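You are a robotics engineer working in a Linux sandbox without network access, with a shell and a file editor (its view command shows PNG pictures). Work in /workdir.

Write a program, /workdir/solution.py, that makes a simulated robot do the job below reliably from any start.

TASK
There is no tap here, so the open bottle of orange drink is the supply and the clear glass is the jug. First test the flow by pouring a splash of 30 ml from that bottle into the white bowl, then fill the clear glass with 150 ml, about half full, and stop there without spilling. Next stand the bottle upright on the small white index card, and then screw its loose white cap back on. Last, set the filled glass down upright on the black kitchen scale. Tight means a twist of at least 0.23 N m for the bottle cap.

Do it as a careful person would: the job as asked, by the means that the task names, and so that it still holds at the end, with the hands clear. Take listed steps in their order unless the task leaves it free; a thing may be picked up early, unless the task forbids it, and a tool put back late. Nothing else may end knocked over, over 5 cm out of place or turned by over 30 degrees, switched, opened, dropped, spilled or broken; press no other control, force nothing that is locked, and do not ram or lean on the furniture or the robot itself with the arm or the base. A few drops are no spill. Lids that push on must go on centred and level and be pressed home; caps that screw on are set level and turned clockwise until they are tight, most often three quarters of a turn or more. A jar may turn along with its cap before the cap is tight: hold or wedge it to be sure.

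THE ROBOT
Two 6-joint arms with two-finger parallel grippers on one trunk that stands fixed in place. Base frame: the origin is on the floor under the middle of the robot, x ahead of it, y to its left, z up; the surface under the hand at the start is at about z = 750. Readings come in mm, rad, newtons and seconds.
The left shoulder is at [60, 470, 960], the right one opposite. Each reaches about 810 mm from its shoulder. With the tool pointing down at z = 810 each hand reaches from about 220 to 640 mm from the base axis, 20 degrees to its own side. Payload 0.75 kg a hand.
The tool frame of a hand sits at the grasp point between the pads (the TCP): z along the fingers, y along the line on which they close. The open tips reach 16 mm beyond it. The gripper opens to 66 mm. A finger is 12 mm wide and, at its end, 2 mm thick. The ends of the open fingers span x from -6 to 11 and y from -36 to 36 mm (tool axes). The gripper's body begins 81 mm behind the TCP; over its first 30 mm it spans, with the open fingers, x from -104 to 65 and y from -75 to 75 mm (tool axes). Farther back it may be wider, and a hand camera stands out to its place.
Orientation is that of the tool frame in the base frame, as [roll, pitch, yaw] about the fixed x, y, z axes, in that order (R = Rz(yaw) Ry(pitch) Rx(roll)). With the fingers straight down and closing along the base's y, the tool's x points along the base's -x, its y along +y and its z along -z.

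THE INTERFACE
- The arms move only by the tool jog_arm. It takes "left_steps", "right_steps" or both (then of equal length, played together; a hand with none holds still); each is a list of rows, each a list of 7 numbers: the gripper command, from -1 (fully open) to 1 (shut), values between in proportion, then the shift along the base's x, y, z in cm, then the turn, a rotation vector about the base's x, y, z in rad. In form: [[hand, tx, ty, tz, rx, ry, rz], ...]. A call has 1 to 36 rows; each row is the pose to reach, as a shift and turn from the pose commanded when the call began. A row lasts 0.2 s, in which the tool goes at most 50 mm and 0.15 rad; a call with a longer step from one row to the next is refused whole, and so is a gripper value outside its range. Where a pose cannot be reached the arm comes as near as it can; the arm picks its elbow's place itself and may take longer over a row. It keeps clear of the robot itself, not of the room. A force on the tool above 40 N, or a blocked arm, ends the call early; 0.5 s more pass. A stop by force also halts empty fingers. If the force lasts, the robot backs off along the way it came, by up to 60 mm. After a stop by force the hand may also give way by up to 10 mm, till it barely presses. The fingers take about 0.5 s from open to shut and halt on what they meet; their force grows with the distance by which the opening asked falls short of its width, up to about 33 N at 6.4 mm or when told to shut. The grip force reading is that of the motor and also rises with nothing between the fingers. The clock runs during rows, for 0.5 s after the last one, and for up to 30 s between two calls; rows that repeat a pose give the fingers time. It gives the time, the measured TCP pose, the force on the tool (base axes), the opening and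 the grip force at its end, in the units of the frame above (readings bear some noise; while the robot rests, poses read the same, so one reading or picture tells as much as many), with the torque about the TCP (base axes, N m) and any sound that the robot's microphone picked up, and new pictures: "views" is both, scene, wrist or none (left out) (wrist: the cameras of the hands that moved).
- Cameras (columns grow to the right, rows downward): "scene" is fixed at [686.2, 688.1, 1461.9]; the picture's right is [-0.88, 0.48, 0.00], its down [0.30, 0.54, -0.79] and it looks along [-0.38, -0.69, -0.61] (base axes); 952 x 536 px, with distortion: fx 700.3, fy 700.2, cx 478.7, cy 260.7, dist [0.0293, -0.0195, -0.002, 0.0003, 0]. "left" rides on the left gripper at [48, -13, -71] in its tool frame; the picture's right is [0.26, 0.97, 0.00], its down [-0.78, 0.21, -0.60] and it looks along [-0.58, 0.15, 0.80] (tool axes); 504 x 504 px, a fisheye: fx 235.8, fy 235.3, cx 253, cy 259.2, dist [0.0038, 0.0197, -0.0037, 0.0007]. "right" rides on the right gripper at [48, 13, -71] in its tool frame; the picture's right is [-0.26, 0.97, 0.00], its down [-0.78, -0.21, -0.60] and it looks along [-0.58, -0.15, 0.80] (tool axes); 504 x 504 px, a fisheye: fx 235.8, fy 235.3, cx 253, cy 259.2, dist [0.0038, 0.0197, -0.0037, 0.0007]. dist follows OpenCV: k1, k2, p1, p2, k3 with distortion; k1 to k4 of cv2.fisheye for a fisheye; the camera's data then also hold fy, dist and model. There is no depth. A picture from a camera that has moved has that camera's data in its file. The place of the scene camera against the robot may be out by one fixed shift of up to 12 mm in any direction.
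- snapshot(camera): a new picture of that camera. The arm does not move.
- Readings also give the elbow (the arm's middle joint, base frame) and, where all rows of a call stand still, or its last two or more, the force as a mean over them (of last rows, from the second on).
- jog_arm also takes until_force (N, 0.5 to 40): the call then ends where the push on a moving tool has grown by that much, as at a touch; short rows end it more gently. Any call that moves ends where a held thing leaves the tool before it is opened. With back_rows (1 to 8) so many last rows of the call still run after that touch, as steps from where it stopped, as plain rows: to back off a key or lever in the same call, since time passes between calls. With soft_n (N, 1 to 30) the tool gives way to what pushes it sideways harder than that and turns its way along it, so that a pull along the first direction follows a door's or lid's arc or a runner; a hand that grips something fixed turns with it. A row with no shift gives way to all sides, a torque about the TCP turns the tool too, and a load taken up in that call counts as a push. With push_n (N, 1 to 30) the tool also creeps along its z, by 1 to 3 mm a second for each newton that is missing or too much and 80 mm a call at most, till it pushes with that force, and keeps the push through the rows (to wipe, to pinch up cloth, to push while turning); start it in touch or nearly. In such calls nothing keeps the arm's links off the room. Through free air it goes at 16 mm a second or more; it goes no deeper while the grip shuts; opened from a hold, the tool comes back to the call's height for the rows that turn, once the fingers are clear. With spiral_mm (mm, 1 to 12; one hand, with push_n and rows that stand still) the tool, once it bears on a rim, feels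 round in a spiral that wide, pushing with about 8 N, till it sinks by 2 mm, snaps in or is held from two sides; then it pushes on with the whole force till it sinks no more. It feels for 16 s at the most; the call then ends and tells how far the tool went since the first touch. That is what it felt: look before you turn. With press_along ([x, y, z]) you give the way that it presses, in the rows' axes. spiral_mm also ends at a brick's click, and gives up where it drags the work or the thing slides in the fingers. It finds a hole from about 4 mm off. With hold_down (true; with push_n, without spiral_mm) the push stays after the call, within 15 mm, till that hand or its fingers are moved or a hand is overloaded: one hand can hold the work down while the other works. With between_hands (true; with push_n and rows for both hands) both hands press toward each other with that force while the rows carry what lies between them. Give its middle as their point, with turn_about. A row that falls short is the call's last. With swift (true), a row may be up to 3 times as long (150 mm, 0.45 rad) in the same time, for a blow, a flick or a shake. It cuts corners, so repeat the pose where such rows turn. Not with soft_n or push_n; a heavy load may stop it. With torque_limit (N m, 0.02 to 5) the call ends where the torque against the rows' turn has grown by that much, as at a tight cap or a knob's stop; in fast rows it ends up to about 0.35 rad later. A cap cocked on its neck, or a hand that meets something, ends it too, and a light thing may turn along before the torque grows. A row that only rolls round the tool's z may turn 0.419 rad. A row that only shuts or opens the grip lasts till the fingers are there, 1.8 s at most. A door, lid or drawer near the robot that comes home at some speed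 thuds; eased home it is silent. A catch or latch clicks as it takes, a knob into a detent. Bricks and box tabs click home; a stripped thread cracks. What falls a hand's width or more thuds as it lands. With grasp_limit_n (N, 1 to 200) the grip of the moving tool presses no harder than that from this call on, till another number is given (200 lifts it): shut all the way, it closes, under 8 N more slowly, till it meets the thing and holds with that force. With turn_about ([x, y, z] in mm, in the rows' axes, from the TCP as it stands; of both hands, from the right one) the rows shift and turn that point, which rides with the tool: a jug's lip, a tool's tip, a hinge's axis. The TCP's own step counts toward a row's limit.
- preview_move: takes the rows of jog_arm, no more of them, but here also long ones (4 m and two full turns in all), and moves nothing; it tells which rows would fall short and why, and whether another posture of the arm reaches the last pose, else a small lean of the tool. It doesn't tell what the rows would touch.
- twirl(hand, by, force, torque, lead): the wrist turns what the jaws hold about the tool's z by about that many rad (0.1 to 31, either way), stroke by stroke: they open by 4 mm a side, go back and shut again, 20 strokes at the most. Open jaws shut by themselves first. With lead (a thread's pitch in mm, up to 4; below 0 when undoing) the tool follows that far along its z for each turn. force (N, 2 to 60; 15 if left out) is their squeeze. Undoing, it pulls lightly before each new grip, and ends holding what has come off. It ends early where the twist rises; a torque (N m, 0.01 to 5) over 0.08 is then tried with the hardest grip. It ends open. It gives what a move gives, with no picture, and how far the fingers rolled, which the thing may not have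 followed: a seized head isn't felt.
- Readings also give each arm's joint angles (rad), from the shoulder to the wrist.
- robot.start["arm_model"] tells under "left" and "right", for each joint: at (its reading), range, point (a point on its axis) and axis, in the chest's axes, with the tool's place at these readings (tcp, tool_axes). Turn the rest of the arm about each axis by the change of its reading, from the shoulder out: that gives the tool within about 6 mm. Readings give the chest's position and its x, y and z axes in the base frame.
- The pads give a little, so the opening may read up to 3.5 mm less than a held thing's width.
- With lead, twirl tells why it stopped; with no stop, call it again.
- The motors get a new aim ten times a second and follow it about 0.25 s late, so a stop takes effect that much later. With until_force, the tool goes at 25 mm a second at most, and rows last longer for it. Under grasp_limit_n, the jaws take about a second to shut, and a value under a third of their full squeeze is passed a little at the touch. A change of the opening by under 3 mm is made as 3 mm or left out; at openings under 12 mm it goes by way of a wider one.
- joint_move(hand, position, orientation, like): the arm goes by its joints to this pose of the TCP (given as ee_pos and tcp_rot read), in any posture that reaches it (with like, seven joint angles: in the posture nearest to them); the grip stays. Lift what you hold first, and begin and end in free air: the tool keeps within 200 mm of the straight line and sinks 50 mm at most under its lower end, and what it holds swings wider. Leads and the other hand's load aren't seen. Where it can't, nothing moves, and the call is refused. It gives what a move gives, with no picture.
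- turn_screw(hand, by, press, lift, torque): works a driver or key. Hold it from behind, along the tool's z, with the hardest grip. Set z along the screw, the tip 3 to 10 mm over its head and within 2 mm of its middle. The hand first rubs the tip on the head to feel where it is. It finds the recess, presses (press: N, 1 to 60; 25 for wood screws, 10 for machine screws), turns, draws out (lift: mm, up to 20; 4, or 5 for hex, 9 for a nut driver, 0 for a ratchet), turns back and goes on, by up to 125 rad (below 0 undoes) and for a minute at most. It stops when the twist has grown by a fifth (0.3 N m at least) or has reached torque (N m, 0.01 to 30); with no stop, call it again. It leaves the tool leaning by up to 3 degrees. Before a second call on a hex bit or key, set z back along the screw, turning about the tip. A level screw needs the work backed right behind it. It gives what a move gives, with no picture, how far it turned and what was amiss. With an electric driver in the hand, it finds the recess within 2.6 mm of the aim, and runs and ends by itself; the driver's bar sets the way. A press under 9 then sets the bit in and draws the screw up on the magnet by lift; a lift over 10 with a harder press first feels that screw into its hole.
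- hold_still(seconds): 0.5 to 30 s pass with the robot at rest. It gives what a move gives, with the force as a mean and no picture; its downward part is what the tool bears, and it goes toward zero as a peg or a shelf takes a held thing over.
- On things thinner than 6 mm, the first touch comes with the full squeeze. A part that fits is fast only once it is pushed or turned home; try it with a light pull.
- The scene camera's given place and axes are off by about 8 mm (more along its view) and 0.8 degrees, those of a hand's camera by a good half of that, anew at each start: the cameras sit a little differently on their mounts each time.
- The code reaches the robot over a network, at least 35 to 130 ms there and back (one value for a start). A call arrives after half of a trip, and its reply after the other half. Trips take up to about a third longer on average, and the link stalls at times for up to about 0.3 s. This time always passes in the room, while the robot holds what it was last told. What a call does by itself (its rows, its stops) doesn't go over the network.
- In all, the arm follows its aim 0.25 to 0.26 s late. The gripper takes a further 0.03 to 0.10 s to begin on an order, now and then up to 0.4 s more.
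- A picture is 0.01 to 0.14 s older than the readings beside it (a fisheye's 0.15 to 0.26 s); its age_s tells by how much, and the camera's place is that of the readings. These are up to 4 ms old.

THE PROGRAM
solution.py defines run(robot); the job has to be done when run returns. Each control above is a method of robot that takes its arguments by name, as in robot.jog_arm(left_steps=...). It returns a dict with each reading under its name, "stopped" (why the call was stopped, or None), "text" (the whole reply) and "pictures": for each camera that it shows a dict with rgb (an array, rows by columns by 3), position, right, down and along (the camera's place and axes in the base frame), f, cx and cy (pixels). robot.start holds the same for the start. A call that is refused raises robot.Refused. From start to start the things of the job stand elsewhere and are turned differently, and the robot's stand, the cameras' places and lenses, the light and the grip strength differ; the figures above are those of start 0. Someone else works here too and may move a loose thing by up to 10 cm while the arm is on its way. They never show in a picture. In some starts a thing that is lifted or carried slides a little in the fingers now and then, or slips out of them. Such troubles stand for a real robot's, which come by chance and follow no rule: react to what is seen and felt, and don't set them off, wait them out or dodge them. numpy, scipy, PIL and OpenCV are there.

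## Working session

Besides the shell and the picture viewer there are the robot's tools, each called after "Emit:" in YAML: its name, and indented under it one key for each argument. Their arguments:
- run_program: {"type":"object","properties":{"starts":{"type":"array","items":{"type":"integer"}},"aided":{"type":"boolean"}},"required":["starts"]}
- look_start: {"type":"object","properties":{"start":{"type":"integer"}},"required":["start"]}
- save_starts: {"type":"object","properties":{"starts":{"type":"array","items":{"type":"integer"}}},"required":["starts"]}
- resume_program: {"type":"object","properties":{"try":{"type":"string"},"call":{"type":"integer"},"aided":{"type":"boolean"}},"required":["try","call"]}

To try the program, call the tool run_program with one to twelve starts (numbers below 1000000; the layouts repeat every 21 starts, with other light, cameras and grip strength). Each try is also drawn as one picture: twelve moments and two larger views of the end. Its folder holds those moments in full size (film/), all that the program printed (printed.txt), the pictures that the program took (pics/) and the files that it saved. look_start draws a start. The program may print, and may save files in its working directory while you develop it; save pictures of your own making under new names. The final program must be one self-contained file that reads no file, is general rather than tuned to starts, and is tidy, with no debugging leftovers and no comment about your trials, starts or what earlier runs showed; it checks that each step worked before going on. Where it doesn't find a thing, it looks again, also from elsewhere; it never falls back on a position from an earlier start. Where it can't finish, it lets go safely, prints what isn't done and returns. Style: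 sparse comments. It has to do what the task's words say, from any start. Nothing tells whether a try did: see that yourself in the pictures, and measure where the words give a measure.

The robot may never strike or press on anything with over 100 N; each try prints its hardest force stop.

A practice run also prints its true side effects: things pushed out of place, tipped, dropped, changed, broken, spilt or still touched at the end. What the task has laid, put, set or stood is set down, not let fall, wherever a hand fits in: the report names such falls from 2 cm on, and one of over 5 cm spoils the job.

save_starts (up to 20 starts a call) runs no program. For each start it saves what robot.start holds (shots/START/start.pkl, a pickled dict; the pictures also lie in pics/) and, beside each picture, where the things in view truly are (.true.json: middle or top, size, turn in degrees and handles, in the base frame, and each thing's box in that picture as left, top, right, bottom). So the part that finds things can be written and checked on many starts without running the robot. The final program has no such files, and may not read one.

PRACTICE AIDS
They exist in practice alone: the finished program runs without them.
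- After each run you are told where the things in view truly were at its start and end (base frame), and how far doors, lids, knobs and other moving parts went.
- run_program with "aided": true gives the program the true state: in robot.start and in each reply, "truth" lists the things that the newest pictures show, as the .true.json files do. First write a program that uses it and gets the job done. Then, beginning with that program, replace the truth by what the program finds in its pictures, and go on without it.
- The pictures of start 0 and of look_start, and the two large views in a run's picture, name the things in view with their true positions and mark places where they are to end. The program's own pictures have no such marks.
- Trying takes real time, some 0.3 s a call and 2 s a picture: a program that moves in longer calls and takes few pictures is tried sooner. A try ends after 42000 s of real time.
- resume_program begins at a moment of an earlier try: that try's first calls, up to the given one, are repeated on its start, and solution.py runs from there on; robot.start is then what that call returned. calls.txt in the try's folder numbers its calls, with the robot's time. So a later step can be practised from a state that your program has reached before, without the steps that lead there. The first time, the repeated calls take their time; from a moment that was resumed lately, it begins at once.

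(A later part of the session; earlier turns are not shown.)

View /workdir/view/m0.jpg

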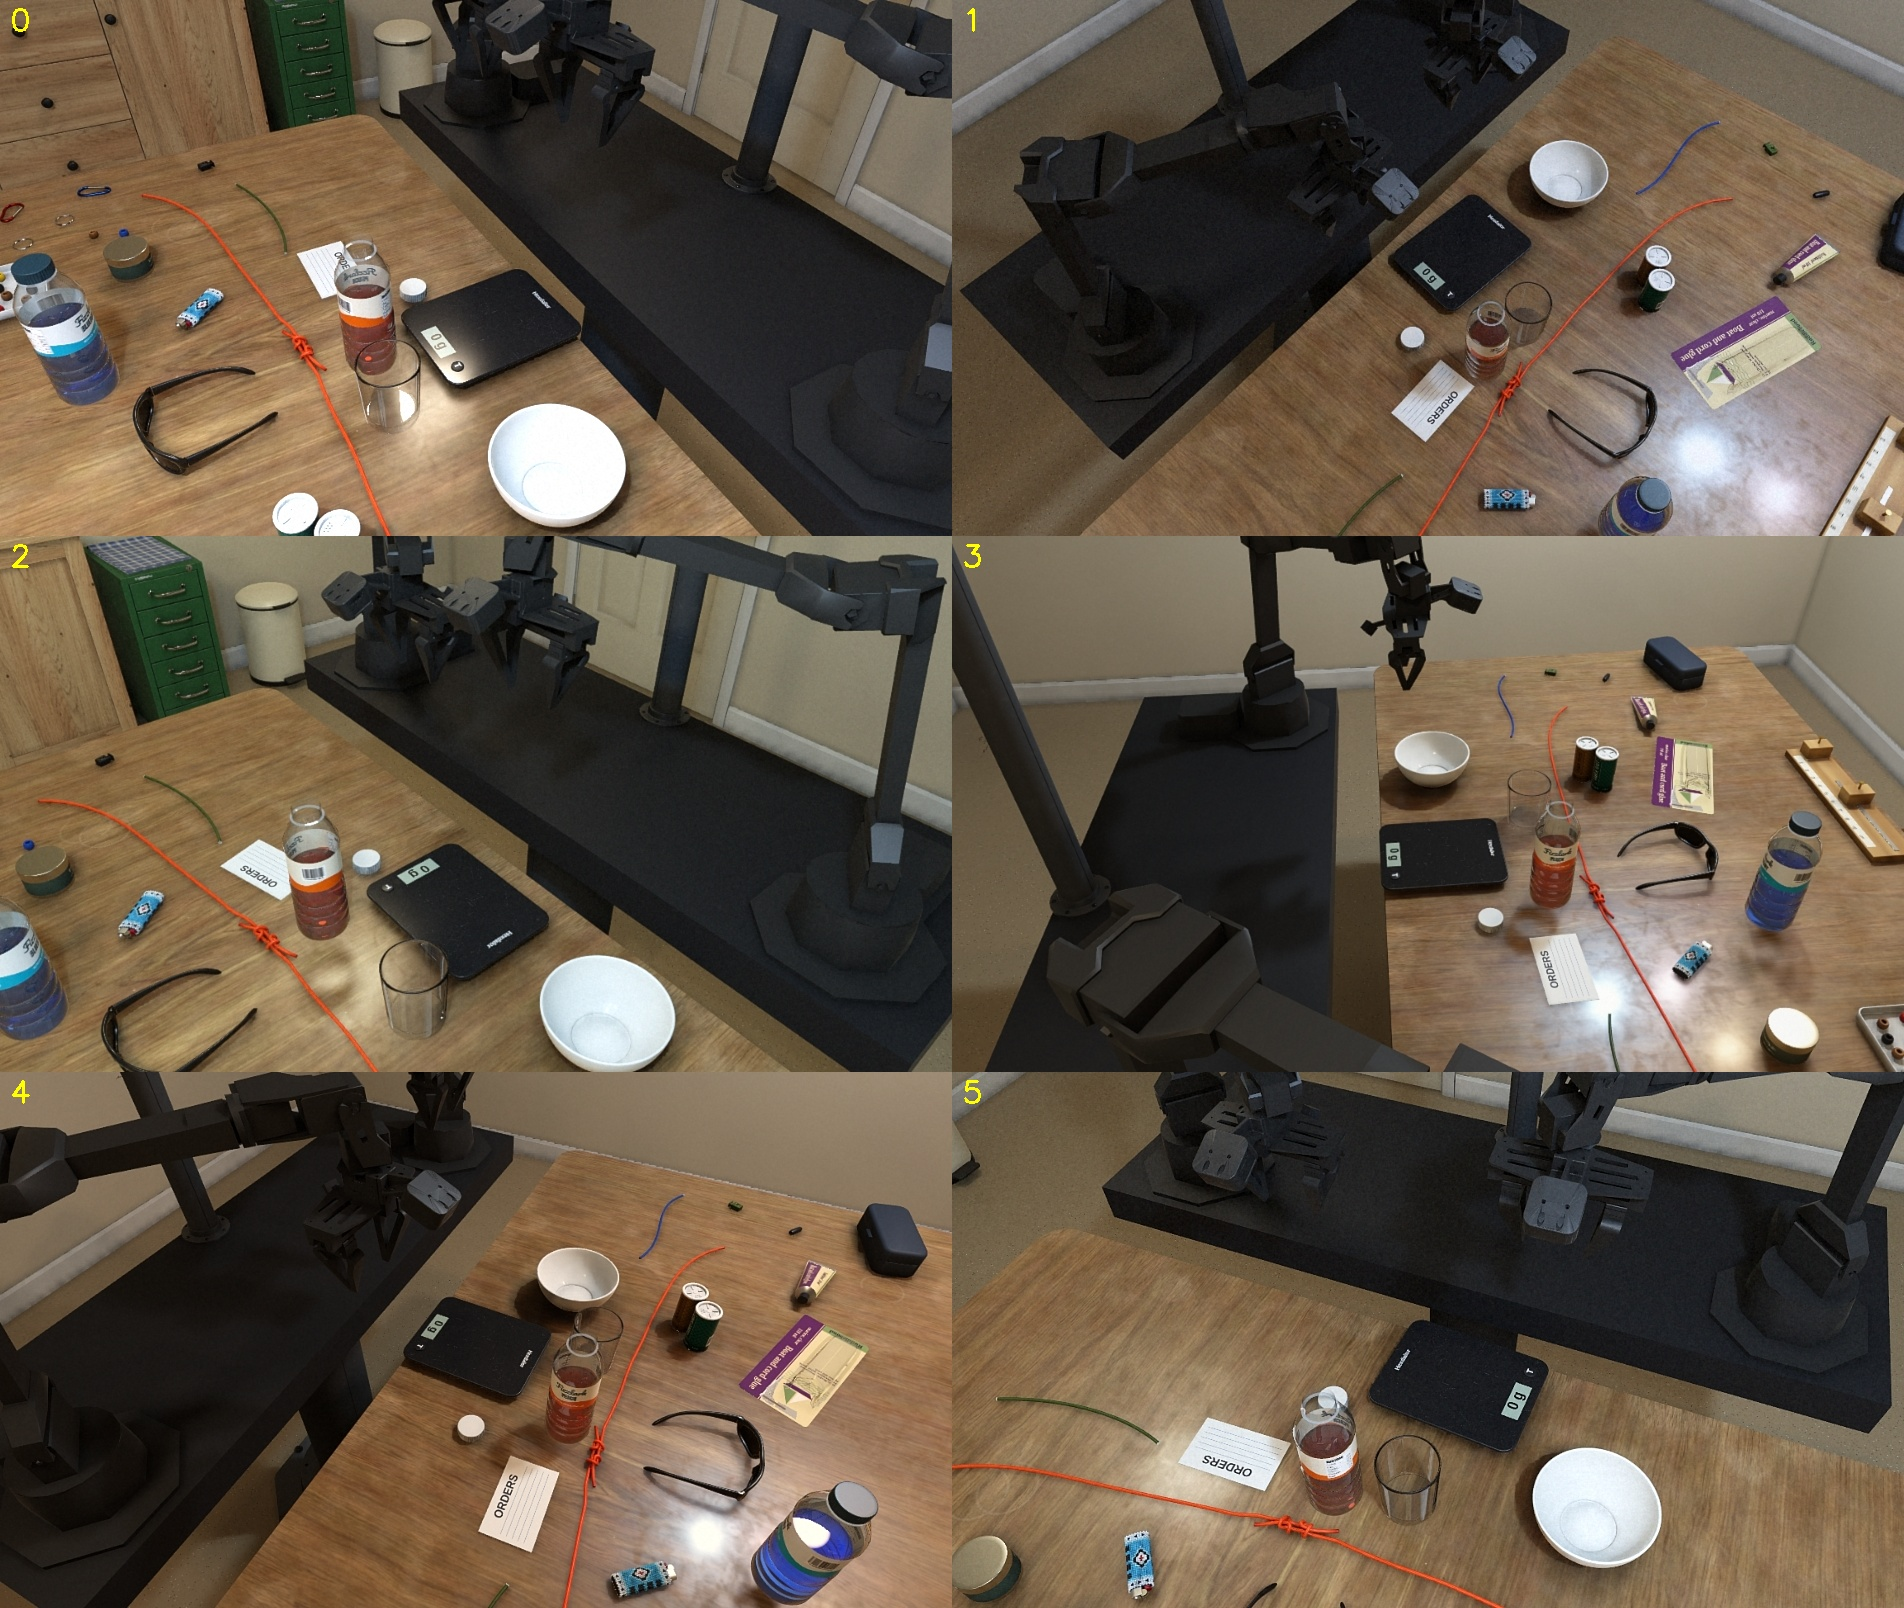

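View /workdir/view/m1.jpg

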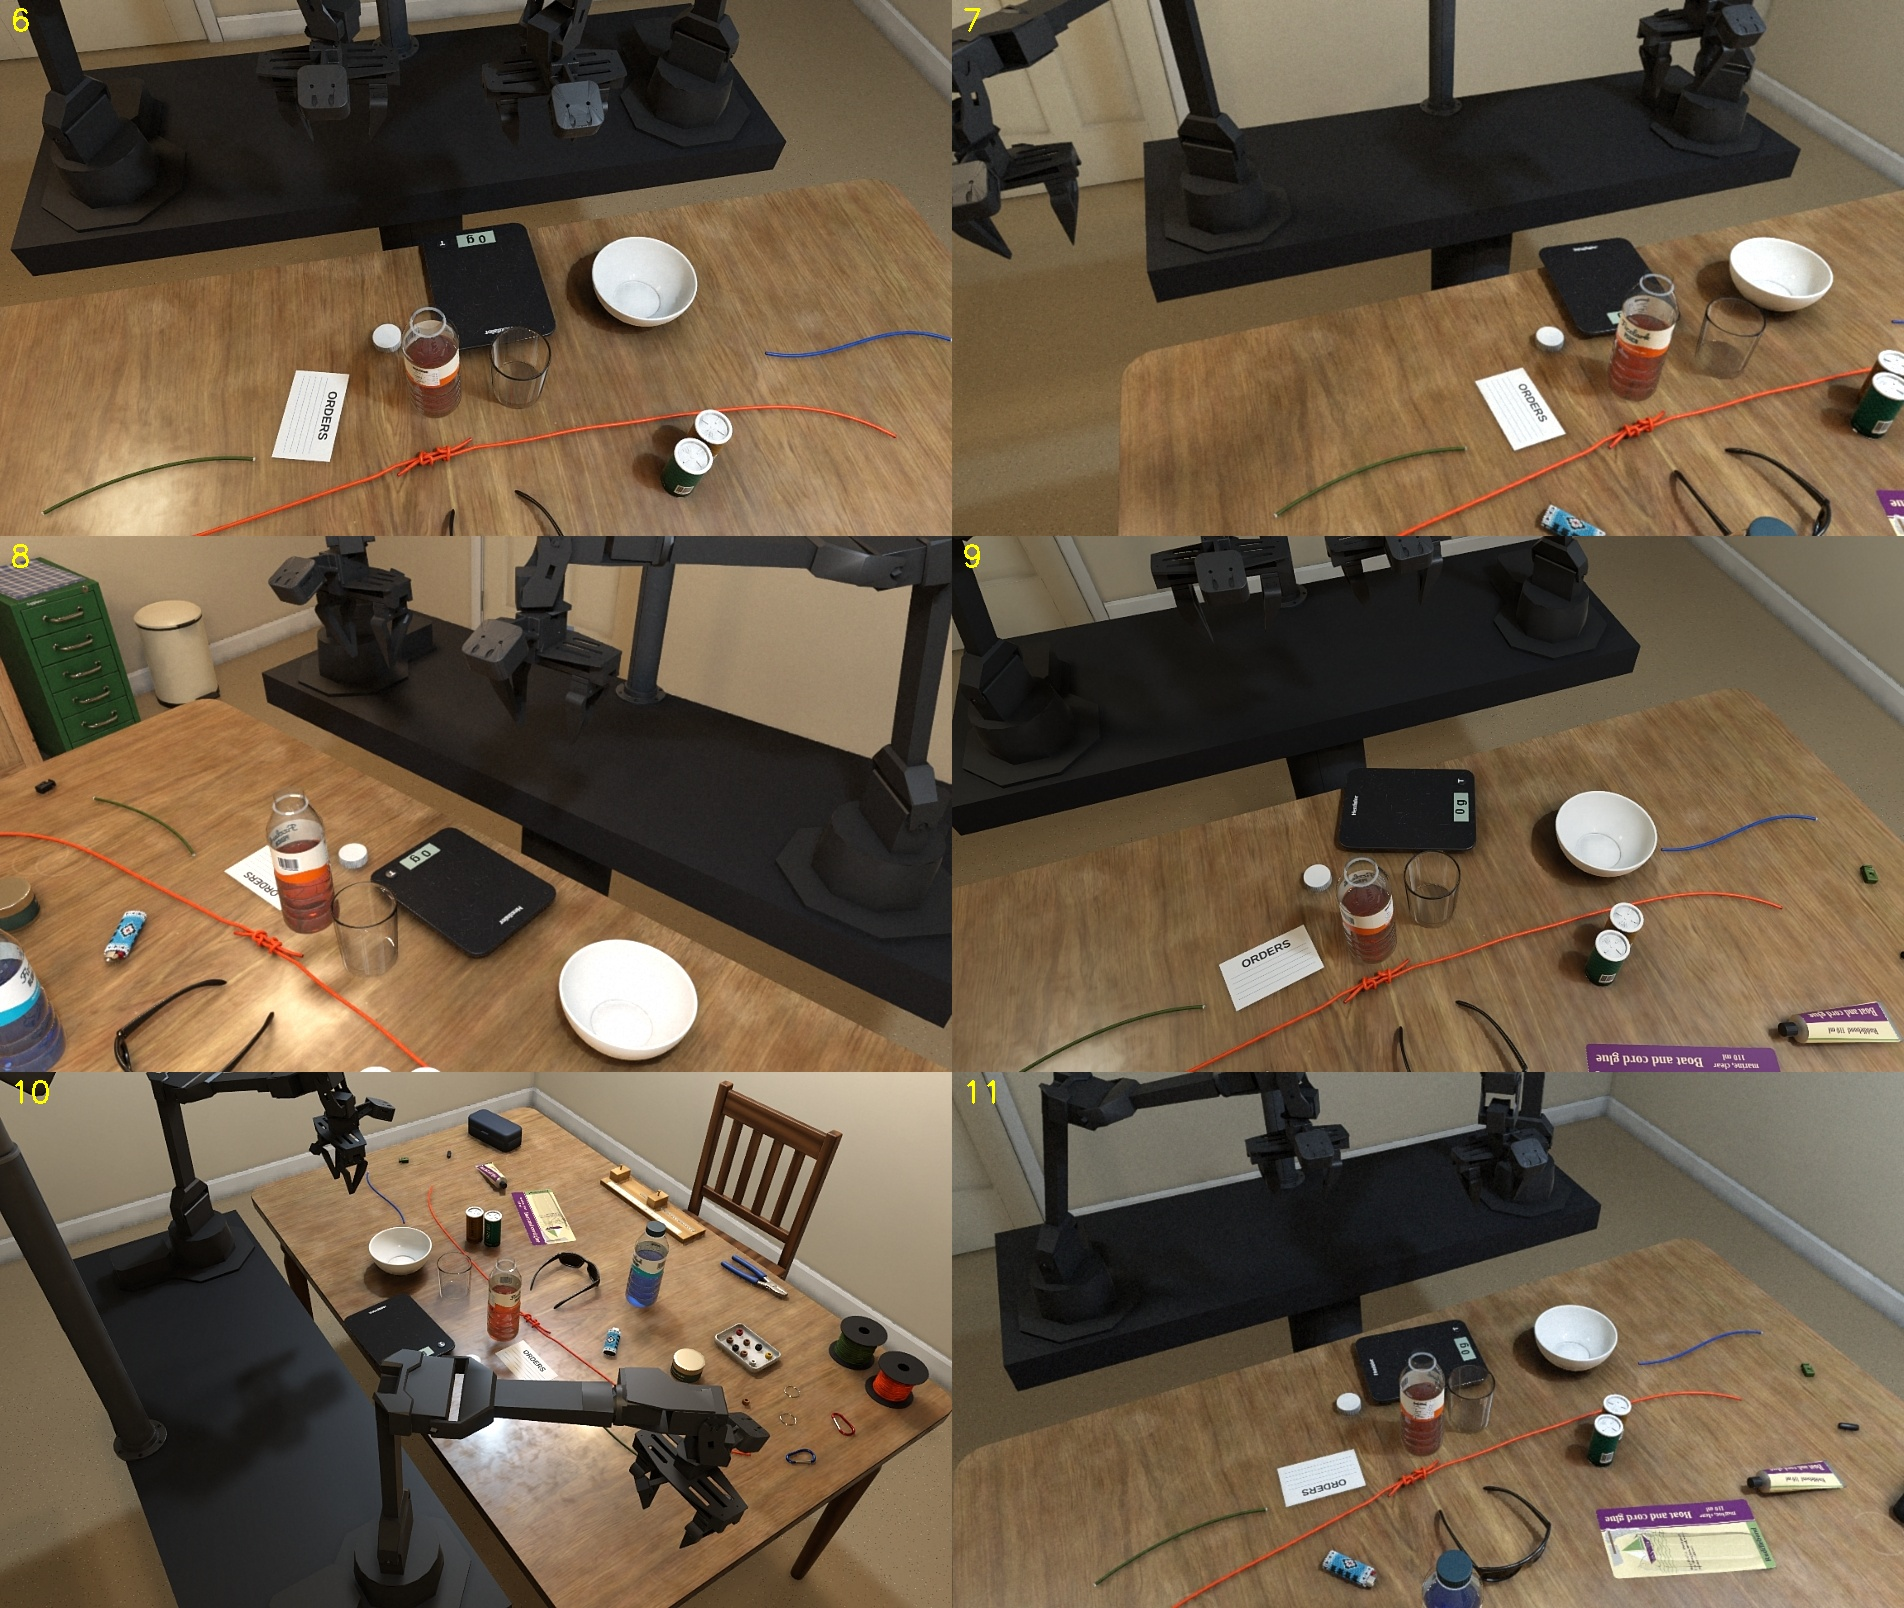

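```bash
cd /workdir; cat > dev/crop.py <<'E'
import json,pickle,numpy as np,cv2,sys
def crop(name,starts,out,sz=400,cols=5):
    ims=[]
    for s in starts:
        d=pickle.load(open(f'shots/{s}/start.pkl','rb'))
        im=d['pictures']['scene']['rgb'][:,:,::-1]
        for t in json.load(open(f'shots/{s}/pics/000_scene.true.json'))['things']:
            if t['name']==name:
                l,tp,r,b=t['box'];cx,cy=(l+r)/2,(tp+b)/2;h=max(r-l,b-tp)/2+8
                M=np.array([[sz/2/h,0,-(cx-h)*sz/2/h],[0,sz/2/h,-(cy-h)*sz/2/h]])
                c=cv2.warpAffine(im,M,(sz,sz),flags=cv2.INTER_CUBIC)
                cv2.putText(c,str(s),(10,30),0,1,(0,255,255),2)
                ims.append(c)
    while len(ims)%cols: ims.append(np.zeros_like(ims[0]))
    cv2.imwrite(out,np.vstack([np.hstack(ims[i:i+cols]) for i in range(0,len(ims),cols)]))
crop('sports drink bottle',[0,2,3,7,8,15,16,22,10,25],'view/b.jpg',480,5)
crop('tumbler',[0,2,3,7,8,15,16,22,10,25],'view/t.jpg',380,5)
E
python3 dev/crop.py
```

```text
(no output)
```

View /workdir/view/b.jpg

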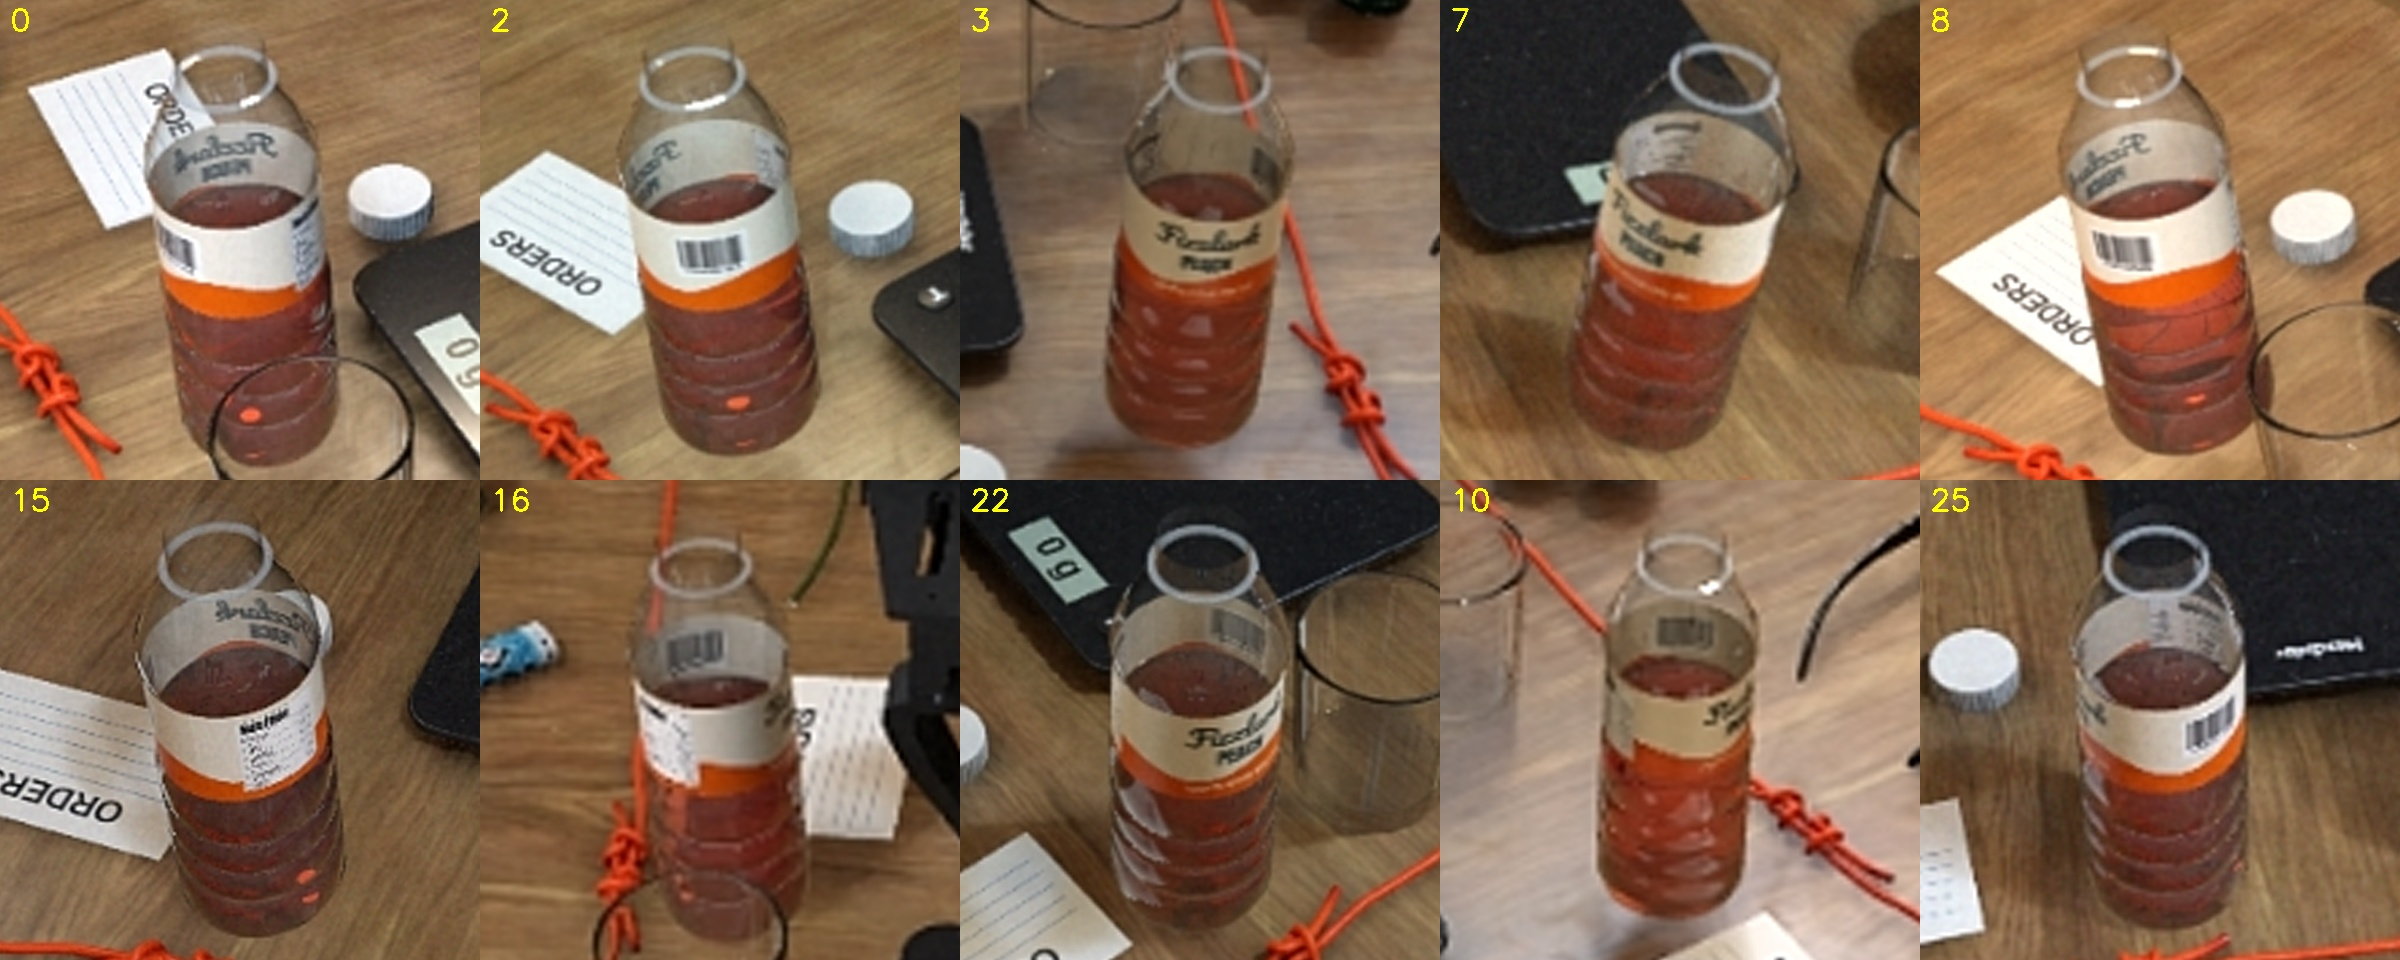

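View /workdir/view/t.jpg

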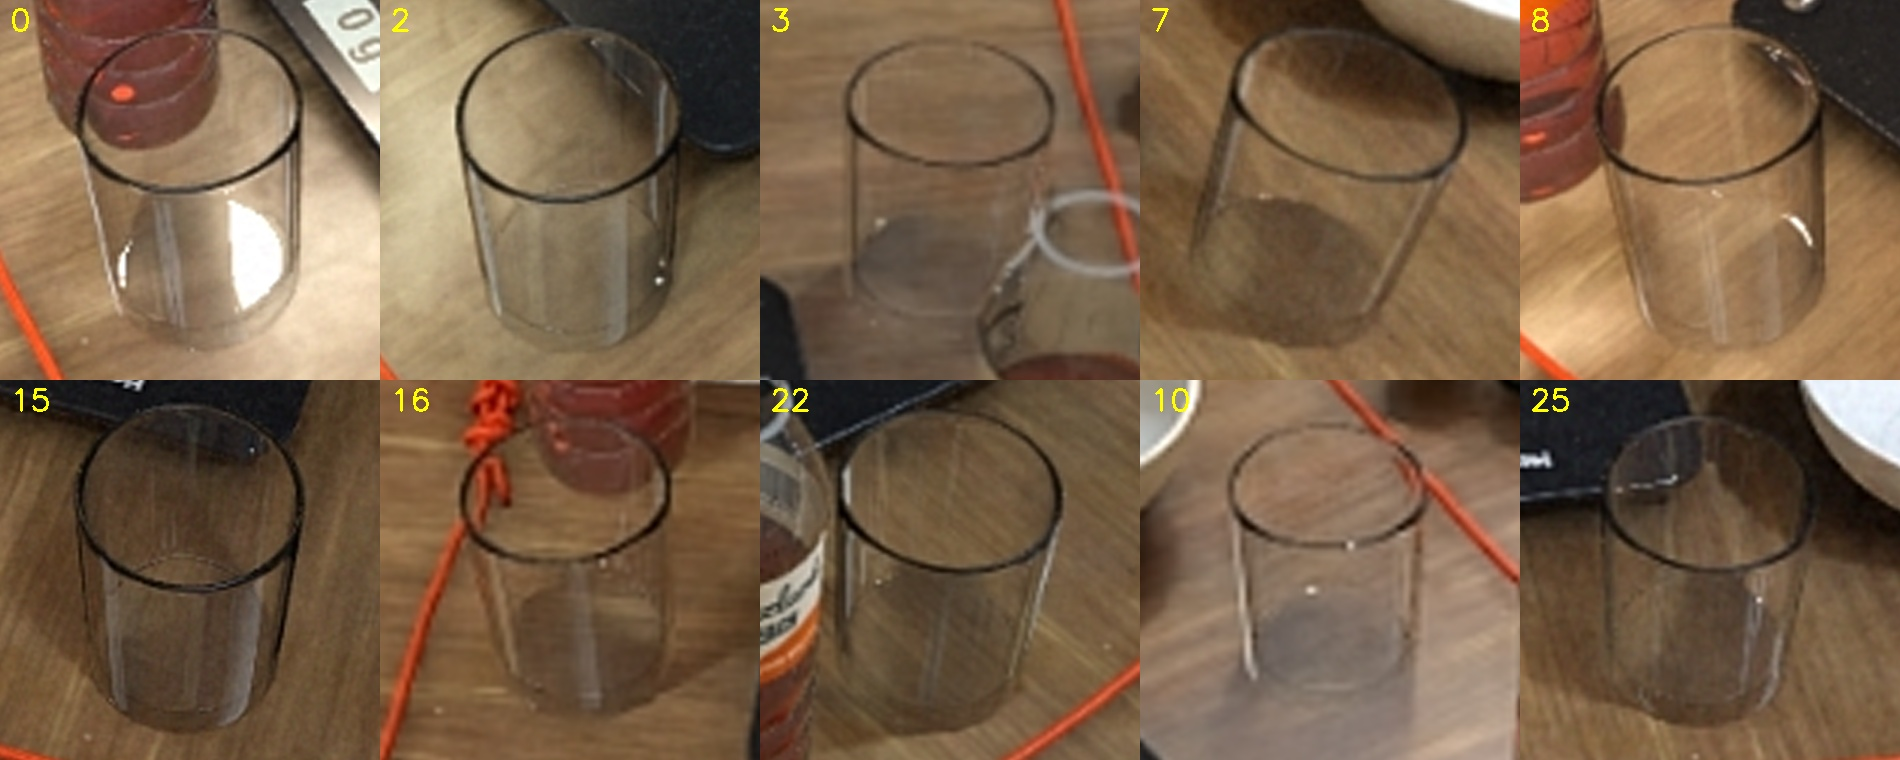

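```bash
cd /workdir; cat > dev/tab.py <<'E'
import json,numpy as np
for s in range(21):
    th={}
    for ss in (s,s+21):
      if ss<40:
        for c in ['scene','left','right']:
            for t in json.load(open(f'shots/{ss}/pics/000_{c}.true.json'))['things']:
                th.setdefault(t['name'],t)
    L=np.array([60,470]);R=np.array([60,-470])
    o=f'{s:2d}'
    for n,k in (('sports drink bottle','bot'),('cereal bowl','bowl'),('tumbler','gl'),('index card','card'),('bottle cap','cap'),('kitchen scale','sc')):
        c=np.array(th[n]['centre'][:2]);o+=f' {k}({c[0]:.0f},{c[1]:4.0f}) L{np.linalg.norm(c-L):.0f} R{np.linalg.norm(c-R):.0f}'
        if k=='card':o+=f" y{th[n]['yaw']%180:3.0f}"
    print(o)
E
python3 dev/tab.py
cat > dev/lib0.py <<'E'
import pickle
import numpy as np
import cv2
from scipy.spatial.transform import Rotation as Rot

def rv(v): return Rot.from_rotvec(np.asarray(v, float)).as_matrix()
def torv(R): return Rot.from_matrix(R).as_rotvec()
def rpy(a): return Rot.from_euler('xyz', a).as_matrix()
def torpy(R): return Rot.from_matrix(R).as_euler('xyz')
def unit(v): v = np.asarray(v, float); return v / np.linalg.norm(v)
SH = {'left': np.array([60., 470, 960]), 'right': np.array([60., -470, 960])}
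def tool(az, pitch, roll=0.):
    """pitch: below horizontal; roll 0: camera under the hand"""
    z = np.array([np.cos(az) * np.cos(pitch), np.sin(az) * np.cos(pitch), -np.sin(pitch)])
    y = np.array([-np.sin(az), np.cos(az), 0])
    return np.stack([np.cross(y, z), y, z], 1) @ rv([0, 0, roll])
def azim(h, p): return np.arctan2(p[1] - SH[h][1], p[0] - SH[h][0])

class Bot:
    def __init__(s, robot):
        s.r = robot; s.last = robot.start; s.log = []
        s.cmd = {h: s.pose(h) for h in SH}
        s.grip = {h: (-1. if s.last[h + '_grip_width'] > 60 else 1.) for h in SH}
        s.truth = {}; s.take(robot.start, 'start')
    def pose(s, h): return np.array(s.last[h + '_ee_pos']), rpy(s.last[h + '_tcp_rot'])
    def take(s, r, tag):
        if 'left_ee_pos' in r and 'right_ee_pos' in r: s.last = r
        else: s.last = {**s.last, **r}
        tr = r.get('truth')
        if tr:
            for t in (tr['things'] if isinstance(tr, dict) else tr): s.truth[t['name']] = t
        s.log.append((tag, r)); return r
    def snap(s, c, tag=''): return s.take(s.r.snapshot(camera=c), tag)
    def rows(s, h, p, R, n):
        p0, R0 = s.cmd[h]; w = torv(R @ R0.T); out = []
        for i in range(1, n + 1):
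            u = i / n; u = 0.5 * u + 0.5 * (3 * u * u - 2 * u ** 3)
            out.append([s.grip[h], *((p - p0) * u / 10), *(w * u)])
        return out
    def move(s, h, p, R=None, v=30., w=0.1, tag='', **kw):
        p = np.array(p, float); p0, R0 = s.cmd[h]
        R = R0 if R is None else R
        n = int(np.ceil(max(np.linalg.norm(p - p0) / v, np.linalg.norm(torv(R @ R0.T)) / w, 1)))
        if n > 36:
            s.move(h, (p + p0) / 2, rv(torv(R @ R0.T) / 2) @ R0, v, w, **kw)
            return s.move(h, p, R, v, w, tag, **kw)
        r = s.take(s.r.jog_arm(**{h + '_steps': [[float(x) for x in q] for q in s.rows(h, p, R, n)]}, **kw), tag)
        s.cmd[h] = (p, R)
        if r['stopped']: print('STOPPED', r['stopped']); s.cmd[h] = s.pose(h)
        return r
    def goto(s, h, p, R=None, it=2, **kw):
        p = np.array(p, float); R = s.cmd[h][1] if R is None else R
        s.move(h, p, R, **kw)
        for _ in range(it):
            pm, Rm = s.pose(h); pc, Rc = s.cmd[h]
            s.move(h, pc + (p - pm), R @ Rm.T @ Rc)
    def setgrip(s, h, g, n=4, **kw):
        s.grip[h] = g
        return s.take(s.r.jog_arm(**{h + '_steps': [[g, 0, 0, 0, 0, 0, 0]] * n}, **kw), 'grip')
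    def jmove(s, h, p, R, like=None):
        kw = {} if like is None else {'like': like}
        r = s.take(s.r.joint_move(hand=h, position=[float(x) for x in p], orientation=[float(x) for x in torpy(R)], **kw), 'jm')
        s.cmd[h] = (np.array(p, float), R); return r
    def show(s, h, tag=''):
        pm, Rm = s.pose(h); pc, Rc = s.cmd[h]; L = s.last
        print(tag, 't', L['t'], h, 'p', pm, 'dp', (pm - pc).round(1), 'dR', np.degrees(torv(Rm @ Rc.T)).round(1), 'q', L[h + '_joint angles'], 'F', L[h + '_ft_force'], 'T', L[h + '_wrist_torque'], 'g', L[h + '_grip_width'], L[h + '_grip_force'])
    def save(s): pickle.dump(s.log, open('log.pkl', 'wb'))
E
cat > dev/e1.py <<'E'
def run(robot):
    b = Bot(robot)
    print(robot.start.get('truth'))
    B = np.array(b.truth['sports drink bottle']['centre']); G = np.array(b.truth['tumbler']['centre'])
    az = azim('left', B); d = np.array([np.cos(az), np.sin(az), 0])
    N = np.array([B[0], B[1], 930.])
    r = b.move('left', N - d * 150 + [0, 0, 120], tool(az, np.pi / 2)); print(r['text']); print(r.keys())
    b.show('left')
    b.move('left', N - d * 120 + [0, 0, 60], tool(az, np.pi / 4)); b.show('left'); b.snap('left', 'a')
    b.move('left', N - d * 100, tool(az, 0)); b.show('left'); r = b.snap('left', 'b'); print(r['text'], r.keys())
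    b.goto('left', N - d * 60, tool(az, 0)); b.show('left'); b.snap('left', 'c')
    # right camera looks at it from the side
    az2 = azim('right', B); d2 = np.array([np.cos(az2), np.sin(az2), 0])
    b.move('right', N - d2 * 180 + [0, 0, 100], tool(az2, np.pi / 2)); b.show('right')
    b.move('right', N - d2 * 130 + [0, 0, -70], tool(az2, 0.65)); b.show('right'); b.snap('right', 'd')
    b.goto('left', N - d * 30, tool(az, 0)); b.show('left'); b.snap('left', 'e'); b.snap('right', 'f')
    b.goto('left', N, tool(az, 0)); b.show('left'); b.snap('left', 'g'); b.snap('right', 'h'); b.snap('scene', 'i')
    b.setgrip('left', 1.); b.show('left'); b.snap('left', 'g'); b.snap('right', 'h')
    b.save()
E
cat dev/lib0.py dev/e1.py > solution.py
```

```text
 0 bot(488,  10) L628 R643 bowl(384, 306) L363 R841 gl(500, 110) L569 R728 card(471,-206) L791 R488 y 90 cap(380, -90) L645 R497 sc(314,  36) L503 R566
 1 bot(504, -92) L716 R583 bowl(391, 302) L371 R840 gl(512,  10) L645 R659 card(480,-200) L791 R499 y 90 cap(380,-140) L689 R460 sc(332,  57) L495 R593
 2 bot(493, -27) L659 R619 bowl(347, 347) L312 R866 gl(488, 177) L519 R776 card(496,-176) L779 R526 y105 cap(380, -90) L645 R497 sc(340,  73) L486 R611
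 3 bot(539,  12) L663 R680 bowl(369, 358) L329 R884 gl(536, 209) L543 R829 card(527,-141) L769 R571 y 92 cap(430, -40) L630 R567 sc(365, 120) L464 R664
 4 bot(561, -68) L735 R642 bowl(474, 212) L488 R798 gl(552,  79) L628 R737 card(545,-216) L840 R547 y 94 cap(430,-140) L713 R496 sc(365,  20) L544 R577
 5 bot(505, -25) L666 R629 bowl(436, 287) L418 R845 gl(481,  66) L583 R682 card(501,-176) L782 R530 y 92 cap(380, -90) L645 R497 sc(289,  66) L464 R583
 6 bot(482, -35) L658 R606 bowl(385, 287) L373 R824 gl(487,  79) L579 R696 card(476,-203) L791 R494 y164 cap(380, -90) L645 R497 sc(315,  70) L474 R597
 7 bot(543,  34) L651 R698 bowl(447, 344) L407 R901 gl(543, 183) L562 R812 card(532,-135) L767 R579 y  3 cap(430, -40) L630 R567 sc(345, 102) L465 R639
 8 bot(499, -95) L716 R577 bowl(391, 320) L363 R857 gl(497,  17) L629 R654 card(480,-200) L791 R499 y 90 cap(380,-140) L689 R460 sc(333,  32) L516 R571
 9 bot(560, -40) L714 R659 bowl(528, 340) L486 R935 gl(532,  61) L625 R710 card(547,-183) L815 R565 y100 cap(430, -90) L671 R530 sc(350,  84) L483 R625
10 bot(545, -39) L703 R649 bowl(463, 281) L445 R852 gl(523, 130) L574 R758 card(530,-150) L778 R569 y 90 cap(430, -90) L671 R530 sc(340,  67) L491 R606
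11 bot(554,  -6) L686 R678 bowl(488, 333) L449 R910 gl(540,  90) L612 R738 card(553,-183) L818 R570 y 84 cap(430, -90) L671 R530 sc(386,  69) L517 R630
12 bot(481, -28) L652 R610 bowl(338, 252) L353 R774 gl(490,  94) L571 R709 card(476,-255) L836 R468 y136 cap(380,-140) L689 R460 sc(337,  27) L522 R569
13 bot(494,   0) L640 R640 bowl(412, 361) L368 R902 gl(490, 126) L551 R735 card(477,-167) L761 R515 y 88 cap(380, -90) L645 R497 sc(315,  70) L474 R597
14 bot(484, -39) L662 R605 bowl(347, 278) L345 R801 gl(504, 136) L556 R751 card(476,-197) L786 R498 y118 cap(380, -90) L645 R497 sc(315,  70) L474 R597
15 bot(510,  10) L644 R658 bowl(416, 350) L376 R894 gl(506, 189) L527 R796 card(480,-100) L708 R560 y 90 cap(380, -40) L602 R536 sc(315, 120) L433 R643
16 bot(510, -40) L680 R622 bowl(343, 316) L322 R835 gl(499,  81) L587 R705 card(480,-150) L749 R528 y 90 cap(380, -90) L645 R497 sc(315,  70) L474 R597
17 bot(537,  33) L647 R693 bowl(410, 394) L358 R932 gl(548, 156) L580 R794 card(525,-142) L769 R569 y 35 cap(430, -40) L630 R567 sc(356, 126) L454 R665
18 bot(508,   5) L646 R653 bowl(388, 385) L339 R916 gl(503, 121) L564 R739 card(480,-150) L749 R528 y 90 cap(380, -90) L645 R497 sc(335,  65) L490 R602
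19 bot(491,   7) L633 R643 bowl(420, 397) L367 R939 gl(499, 132) L554 R745 card(480,-149) L748 R529 y 93 cap(380, -40) L602 R536 sc(331, 129) L436 R657
20 bot(496, -29) L663 R620 bowl(384, 258) L387 R797 gl(515,  80) L599 R714 card(473,-246) L827 R470 y152 cap(380,-140) L689 R460 sc(315,  20) L517 R552
```

Emit:
run_program:
  starts: [2]
  aided: true

```text
start 2: the program ran to its end; ended at 30 s after 26 calls; force stops 0; side effects: orange drink is still touched; picture: runs/003_start2/film.png
truly, at the start (base frame, mm): sports drink bottle middle [493.0, -27.0, 852.0], turned 30.0 degrees; cereal bowl middle [347.0, 347.0, 784.0], turned -168.0 degrees; tumbler middle [488.0, 177.0, 796.0], turned -16.0 degrees; index card middle [496.0, -176.0, 751.0], turned -75.0 degrees; kitchen scale middle [340.0, 73.0, 759.0], turned 0.0 degrees; bottle cap middle [380.0, -90.0, 757.0], turned -90.0 degrees; kitchen scale tare button middle [395.0, -13.0, 769.0], slid to -0.0 (shut 0.0, open 2.0)
truly, at the end (base frame, mm): sports drink bottle middle [495.0, -29.0, 853.0], turned 30.0 degrees; cereal bowl middle [347.0, 347.0, 784.0], turned -168.0 degrees; tumbler middle [488.0, 177.0, 796.0], turned -16.0 degrees; index card middle [496.0, -176.0, 751.0], turned -75.0 degrees; kitchen scale middle [340.0, 73.0, 759.0], turned 0.0 degrees; bottle cap middle [380.0, -90.0, 757.0], turned -90.0 degrees; kitchen scale tare button middle [395.0, -13.0, 769.0], slid to -0.0 (shut 0.0, open 2.0); paracord middle [603.0, -265.0, 753.0]; left sunglasses arm middle [696.0, 77.0, 773.0], turned to -0.0 degrees (shut 0.0, open 82.0); right sunglasses arm middle [711.0, -44.0, 773.0], turned to 0.0 degrees (shut 0.0, open 90.0); paracord middle [580.0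, 203.0, 753.0]; beaded sleeve middle [675.0, -201.0, 758.0], turned 130.0 degrees; lighter middle [679.0, -197.0, 758.0], turned 130.0 degrees; gas lever middle [698.0, -171.0, 758.0], slid to -0.0 (shut 0.0, open 3.0); paracord offcut middle [521.0, -406.0, 752.0]; spark wheel middle [705.0, -172.0, 758.0], turned to 0.0 degrees (shut 0.0, open 360.0)
truly, parts that move: kitchen scale tare button slides from 0 (shut) to 2 (open) mm: -0 at the start, -0 to -0 on the way, -0 at the end; pepper dial turns from 0 (shut) to 90 (open) degrees: 90 at the start, 90 to 90 on the way, 90 at the end; salt dial turns from 0 (shut) to 90 (open) degrees: 0 at the start, 0 to 0 on the way, 0 at the end; left sunglasses arm turns from 0 (shut) to 82 (open) degrees: -0 at the start, -0 to -0 on the way, -0 at the end; right sunglasses arm turns from 0 (shut) to 90 (open) degrees: 0 at the start, 0 to 0 on the way, 0 at the end; gas lever slides from 0 (shut) to 3 (open) mm: -0 at the start, -0 to -0 on the way, -0 at the end; spark wheel turns from 0 (shut) to 360 (open) degrees: 0 at the start, 0 to 0 on the way, 0 at the end
.4]
right_wrist_torque: [-0.09, -0.02, -0.02]
right_grip_width: 66.0
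right_grip_force: 0.1
right_joint angles: [1.065, 0.354, 0.0, 1.091, 0.0, 1.707, 1.063]
right_elbow: [138.0, -329.7, 1221.2]
left joints allow a turn about the tool's z of: [2.967, -2.967]
chest position: [-0.2, 0.0, 960.1]
chest axes: [[1.0, 0.0, 0.0], [0.0, 1.0, 0.0], [0.0, 0.0, 1.0]]
dict_keys(['stopped', 'text', 't', 'left_ee_pos', 'left_tcp_rot', 'left_ft_force', 'left_wrist_torque', 'left_grip_width', 'left_grip_force', 'left_joint angles', 'left_elbow', 'right_ee_pos', 'right_tcp_rot', 'right_ft_force', 'right_wrist_torque', 'right_grip_width', 'right_grip_force', 'right_joint angles', 'right_elbow', "left joints allow a turn about the tool's z of", 'chest position', 'chest axes', 'truth', 'pictures'])
 t 2.4 left p [ 391.3   86.8 1050.7] dp [-3.2  0.7  0.7] dR [-0.3  0.9  0. ] q [0.852, 0.595, 0.0, 0.723, 0.016, 1.831, 0.002] F [-20.5, 21.1, -13.7] T [-0.23, -0.34, 0.08] g 66.0 0.1
 t 4.7 left p [413.1  63.7 977.2] dp [ -1.1   0.2 -12.8] dR [ 1.   1.9 -0.8] q [0.846, 0.227, 0.0, 1.74, 0.058, 0.428, -0.058] F [12.4, -13.5, 0.2] T [0.17, 0.31, 0.01] g 66.0 0.0
 t 6.1 left p [416.1  59.2 967.5] dp [-11.2  10.8  37.5] dR [26.6 23.2 -1.4] q [0.846, 0.223, 0.0, 1.895, 0.398, 0.075, -0.408] F [10.3, -8.6, -0.2] T [0.31, 0.28, -0.17] g 66.0 0.0
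taken dict_keys(['stopped', 'text', 'taken', 'truth', 'pictures'])
 t 9.2 left p [444.5  29.1 975.3] dp [-31.9  37.3 134.6] dR [72.6 64.5 -2.4] q [0.848, 0.326, 0.0, 1.754, 0.428, 0.04, -0.429] F [5.4, -1.8, 4.7] T [0.31, 0.28, -0.19] g 66.0 0.1
 t 11.6 right p [ 368.7 -153.2 1024. ] dp [ 1.5  2.5 -6. ] dR [-0.6  2.1 -0.3] q [0.789, 0.312, 0.0, 1.271, 0.019, 1.593, -0.003] F [14.4, 16.5, 5.3] T [-0.32, 0.23, -0.01] g 66.0 0.0
 t 14.3 right p [ 395.3 -125.6  894.4] dp [-6.8 -5.6 34.4] dR [-5.1  5.8  0.8] q [0.791, 0.209, 0.0, 2.115, 0.536, 0.038, -0.541] F [5.3, -1.2, 5.5] T [-0.23, 0.33, 0.18] g 66.0 0.1
 t 20.5 left p [461.4  11.3 957.9] dp [-55.8  66.  160.6] dR [105.8  94.   -3.5] q [0.848, 0.424, 0.0, 1.658, 0.323, 0.038, -0.319] F [12.2, -9.9, -0.9] T [0.31, 0.26, -0.13] g 66.0 0.1
 t 26.9 left p [477.3  -6.2 957.8] dp [-73.7  89.5 150.8] dR [101.9  89.9  -2.1] q [0.848, 0.492, 0.0, 1.564, 0.257, 0.035, -0.258] F [10.4, -8.0, 1.4] T [0.32, 0.26, -0.13] g 66.0 0.0
 t 29.3 left p [476.6  -6.5 957.3] dp [-74.4  89.2 150.3] dR [102.1  89.9  -2.4] q [0.848, 0.492, 0.0, 1.564, 0.38, 0.035, -0.382] F [7.2, -4.3, 0.8] T [0.29, 0.24, -0.18] g 0.0 25.5
```

```bash
cd /workdir; ls -R runs/003_start2 | head -60; cat runs/003_start2/calls.txt | head -30; head -c 3000 runs/003_start2/printed.txt
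```

```text
runs/003_start2:
calls.txt
film
film.png
log.pkl
pics
printed.txt
solution.py

runs/003_start2/film:
00_0s.png
01_6s.png
02_6s.png
03_12s.png
04_12s.png
05_17s.png
06_17s.png
07_23s.png
08_23s.png
09_27s.png
10_27s.png
11_30s.png

runs/003_start2/pics:
000_left.json
000_left.png
000_right.json
000_right.png
000_scene.json
000_scene.png
003_left.json
003_left.png
006_left.json
006_left.png
010_left.json
010_left.png
014_right.json
014_right.png
019_left.json
019_left.png
020_right.json
020_right.png
025_left.json
025_left.png
026_right.json
026_right.png
027_scene.json
027_scene.png
029_left.json
029_left.png
030_right.json
030_right.png
1 2.4 s jog_arm
2 4.7 s jog_arm
3 4.8 s snapshot
4 6.1 s jog_arm
5 6.2 s snapshot
6 7.3 s jog_arm
7 8.4 s jog_arm
8 9.2 s jog_arm
9 9.3 s snapshot
10 11.6 s jog_arm
11 14.3 s jog_arm
12 14.5 s snapshot
13 17.0 s jog_arm
14 19.6 s jog_arm
15 20.5 s jog_arm
16 20.6 s snapshot
17 20.8 s snapshot
18 23.5 s jog_arm
19 25.9 s jog_arm
20 26.9 s jog_arm
21 27.1 s snapshot
22 27.3 s snapshot
23 27.4 s snapshot
24 29.3 s jog_arm
25 29.4 s snapshot
26 29.6 s snapshot
[{'name': 'sports drink bottle', 'centre': [493.0, -27.0, 852.0], 'size': [71.0, 71.0, 204.0], 'yaw': 30.0, 'tilt': 0, 'foot_top_z': [750.0, 954.0]}, {'name': 'cereal bowl', 'centre': [347.0, 347.0, 784.0], 'size': [150.0, 148.0, 68.0], 'yaw': -168.0, 'tilt': 0, 'foot_top_z': [750.0, 818.0]}, {'name': 'tumbler', 'centre': [488.0, 177.0, 796.0], 'size': [80.0, 78.0, 92.0], 'yaw': -16.0, 'tilt': 0, 'foot_top_z': [750.0, 842.0]}, {'name': 'index card', 'centre': [496.0, -176.0, 751.0], 'size': [127.0, 76.0, 2.0], 'yaw': -75.0, 'tilt': 0, 'foot_top_z': [750.0, 752.0]}, {'name': 'kitchen scale', 'centre': [340.0, 73.0, 759.0], 'size': [170.0, 220.0, 18.0], 'yaw': 0.0, 'tilt': 0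, 'foot_top_z': [750.0, 768.0]}, {'name': 'bottle cap', 'centre': [380.0, -90.0, 757.0], 'size': [41.0, 41.0, 15.0], 'yaw': -90.0, 'tilt': 0, 'foot_top_z': [750.0, 765.0]}, {'name': 'kitchen scale tare button', 'centre': [395.0, -13.0, 769.0], 'handles': [[395.0, -13.0, 771.0]], 'moves': 'slides', 'axis': [0.0, 0.0, -1.0], 'now': -0.0, 'shut_open': [0.0, 2.0]}]
t: 2.4
left_ee_pos: [391.3, 86.8, 1050.7]
left_tcp_rot: [-3.126, -0.006, 2.288]
left_ft_force: [-20.5, 21.1, -13.7]
left_wrist_torque: [-0.23, -0.34, 0.08]
left_grip_width: 66.0
left_grip_force: 0.1
left_joint angles: [0.852, 0.595, 0.0, 0.723, 0.016, 1.831, 0.002]
left_elbow: [203.0, 306.0, 1175.1]
right_ee_pos: [280.7, -71.8, 1058.5]
right_tcp_rot: [-3.131, -0.005, -3.14]
right_ft_force: [2.6, 5.0, 2.4]
right_wrist_torque: [-0.09, -0.02, -0.02]
right_grip_width: 66.0
right_grip_force: 0.1
right_joint angles: [1.065, 0.354, 0.0, 1.091, 0.0, 1.707, 1.063]
right_elbow: [138.0, -329.7, 1221.2]
left joints allow a turn about the tool's z of: [2.967, -2.967]
chest position: [-0.2, 0.0, 960.1]
chest axes: [[1.0, 0.0, 0.0], [0.0, 1.0, 0.0], [0.0, 0.0, 1.0]]
dict_keys(['stopped', 'text', 't', 'left_ee_pos', 'left_tcp_rot', 'left_ft_force', 'left_wrist_torque', 'left_grip_width', 'left_grip_force', 'left_joint angles', 'left_elbow', 'right_ee_pos', 'right_tcp_rot', 'right_ft_force', 'right_wrist_torque', 'right_grip_width', 'right_grip_force', 'right_joint angles', 'right_elbow', "left joints allow a turn about the tool's z of", 'chest position', 'chest axes', 'truth', 'pictures'])
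 t 2.4 left p [ 391.3   86.8 1050.7] dp [-3.2  0.7  0.7] dR [-0.3  0.9  0. ] q [0.852, 0.595, 0.0, 0.723, 0.016, 1.831, 0.002] F [-20.5, 21.1, -13.7] T [-0.23, -0.34, 0.08] g 66.0 0.1
 t 4.7 left p [413.1  63.7 977.2] dp [ -1.1   0.2 -12.8] dR [ 1.   1.9 -0.8] q [0.846, 0.227, 0.0, 1.74, 0.058, 0.428, -0.058] F [12.4, -13.5, 0.2] T [0.17, 0.31, 0.01] g 66.0 0.0
 t 6.1 left p [416.1  59.2 967.5] dp [-11.2  10.8  37.5] dR [26.6 23.2 -1.4] q [0.846, 0.223, 0.0, 1.895, 0.398, 0.075, -0.408] F [10.3, -8.6, -0.2] T [0.31, 0.28, -0.17] g 66.0 0.0
taken dict_keys(['stopped', 'text', 'taken', 'truth', 'pictures'])
 t 9.2 left p [444.5  29.1 975.3] dp [-31.9  37.3 134.6] dR [72.6 64.5 -2.4] q [0.848, 0.326, 0.0, 1.754, 0.428, 0.04, -0.429] F [5.4, -1.8, 4.7] T [
```

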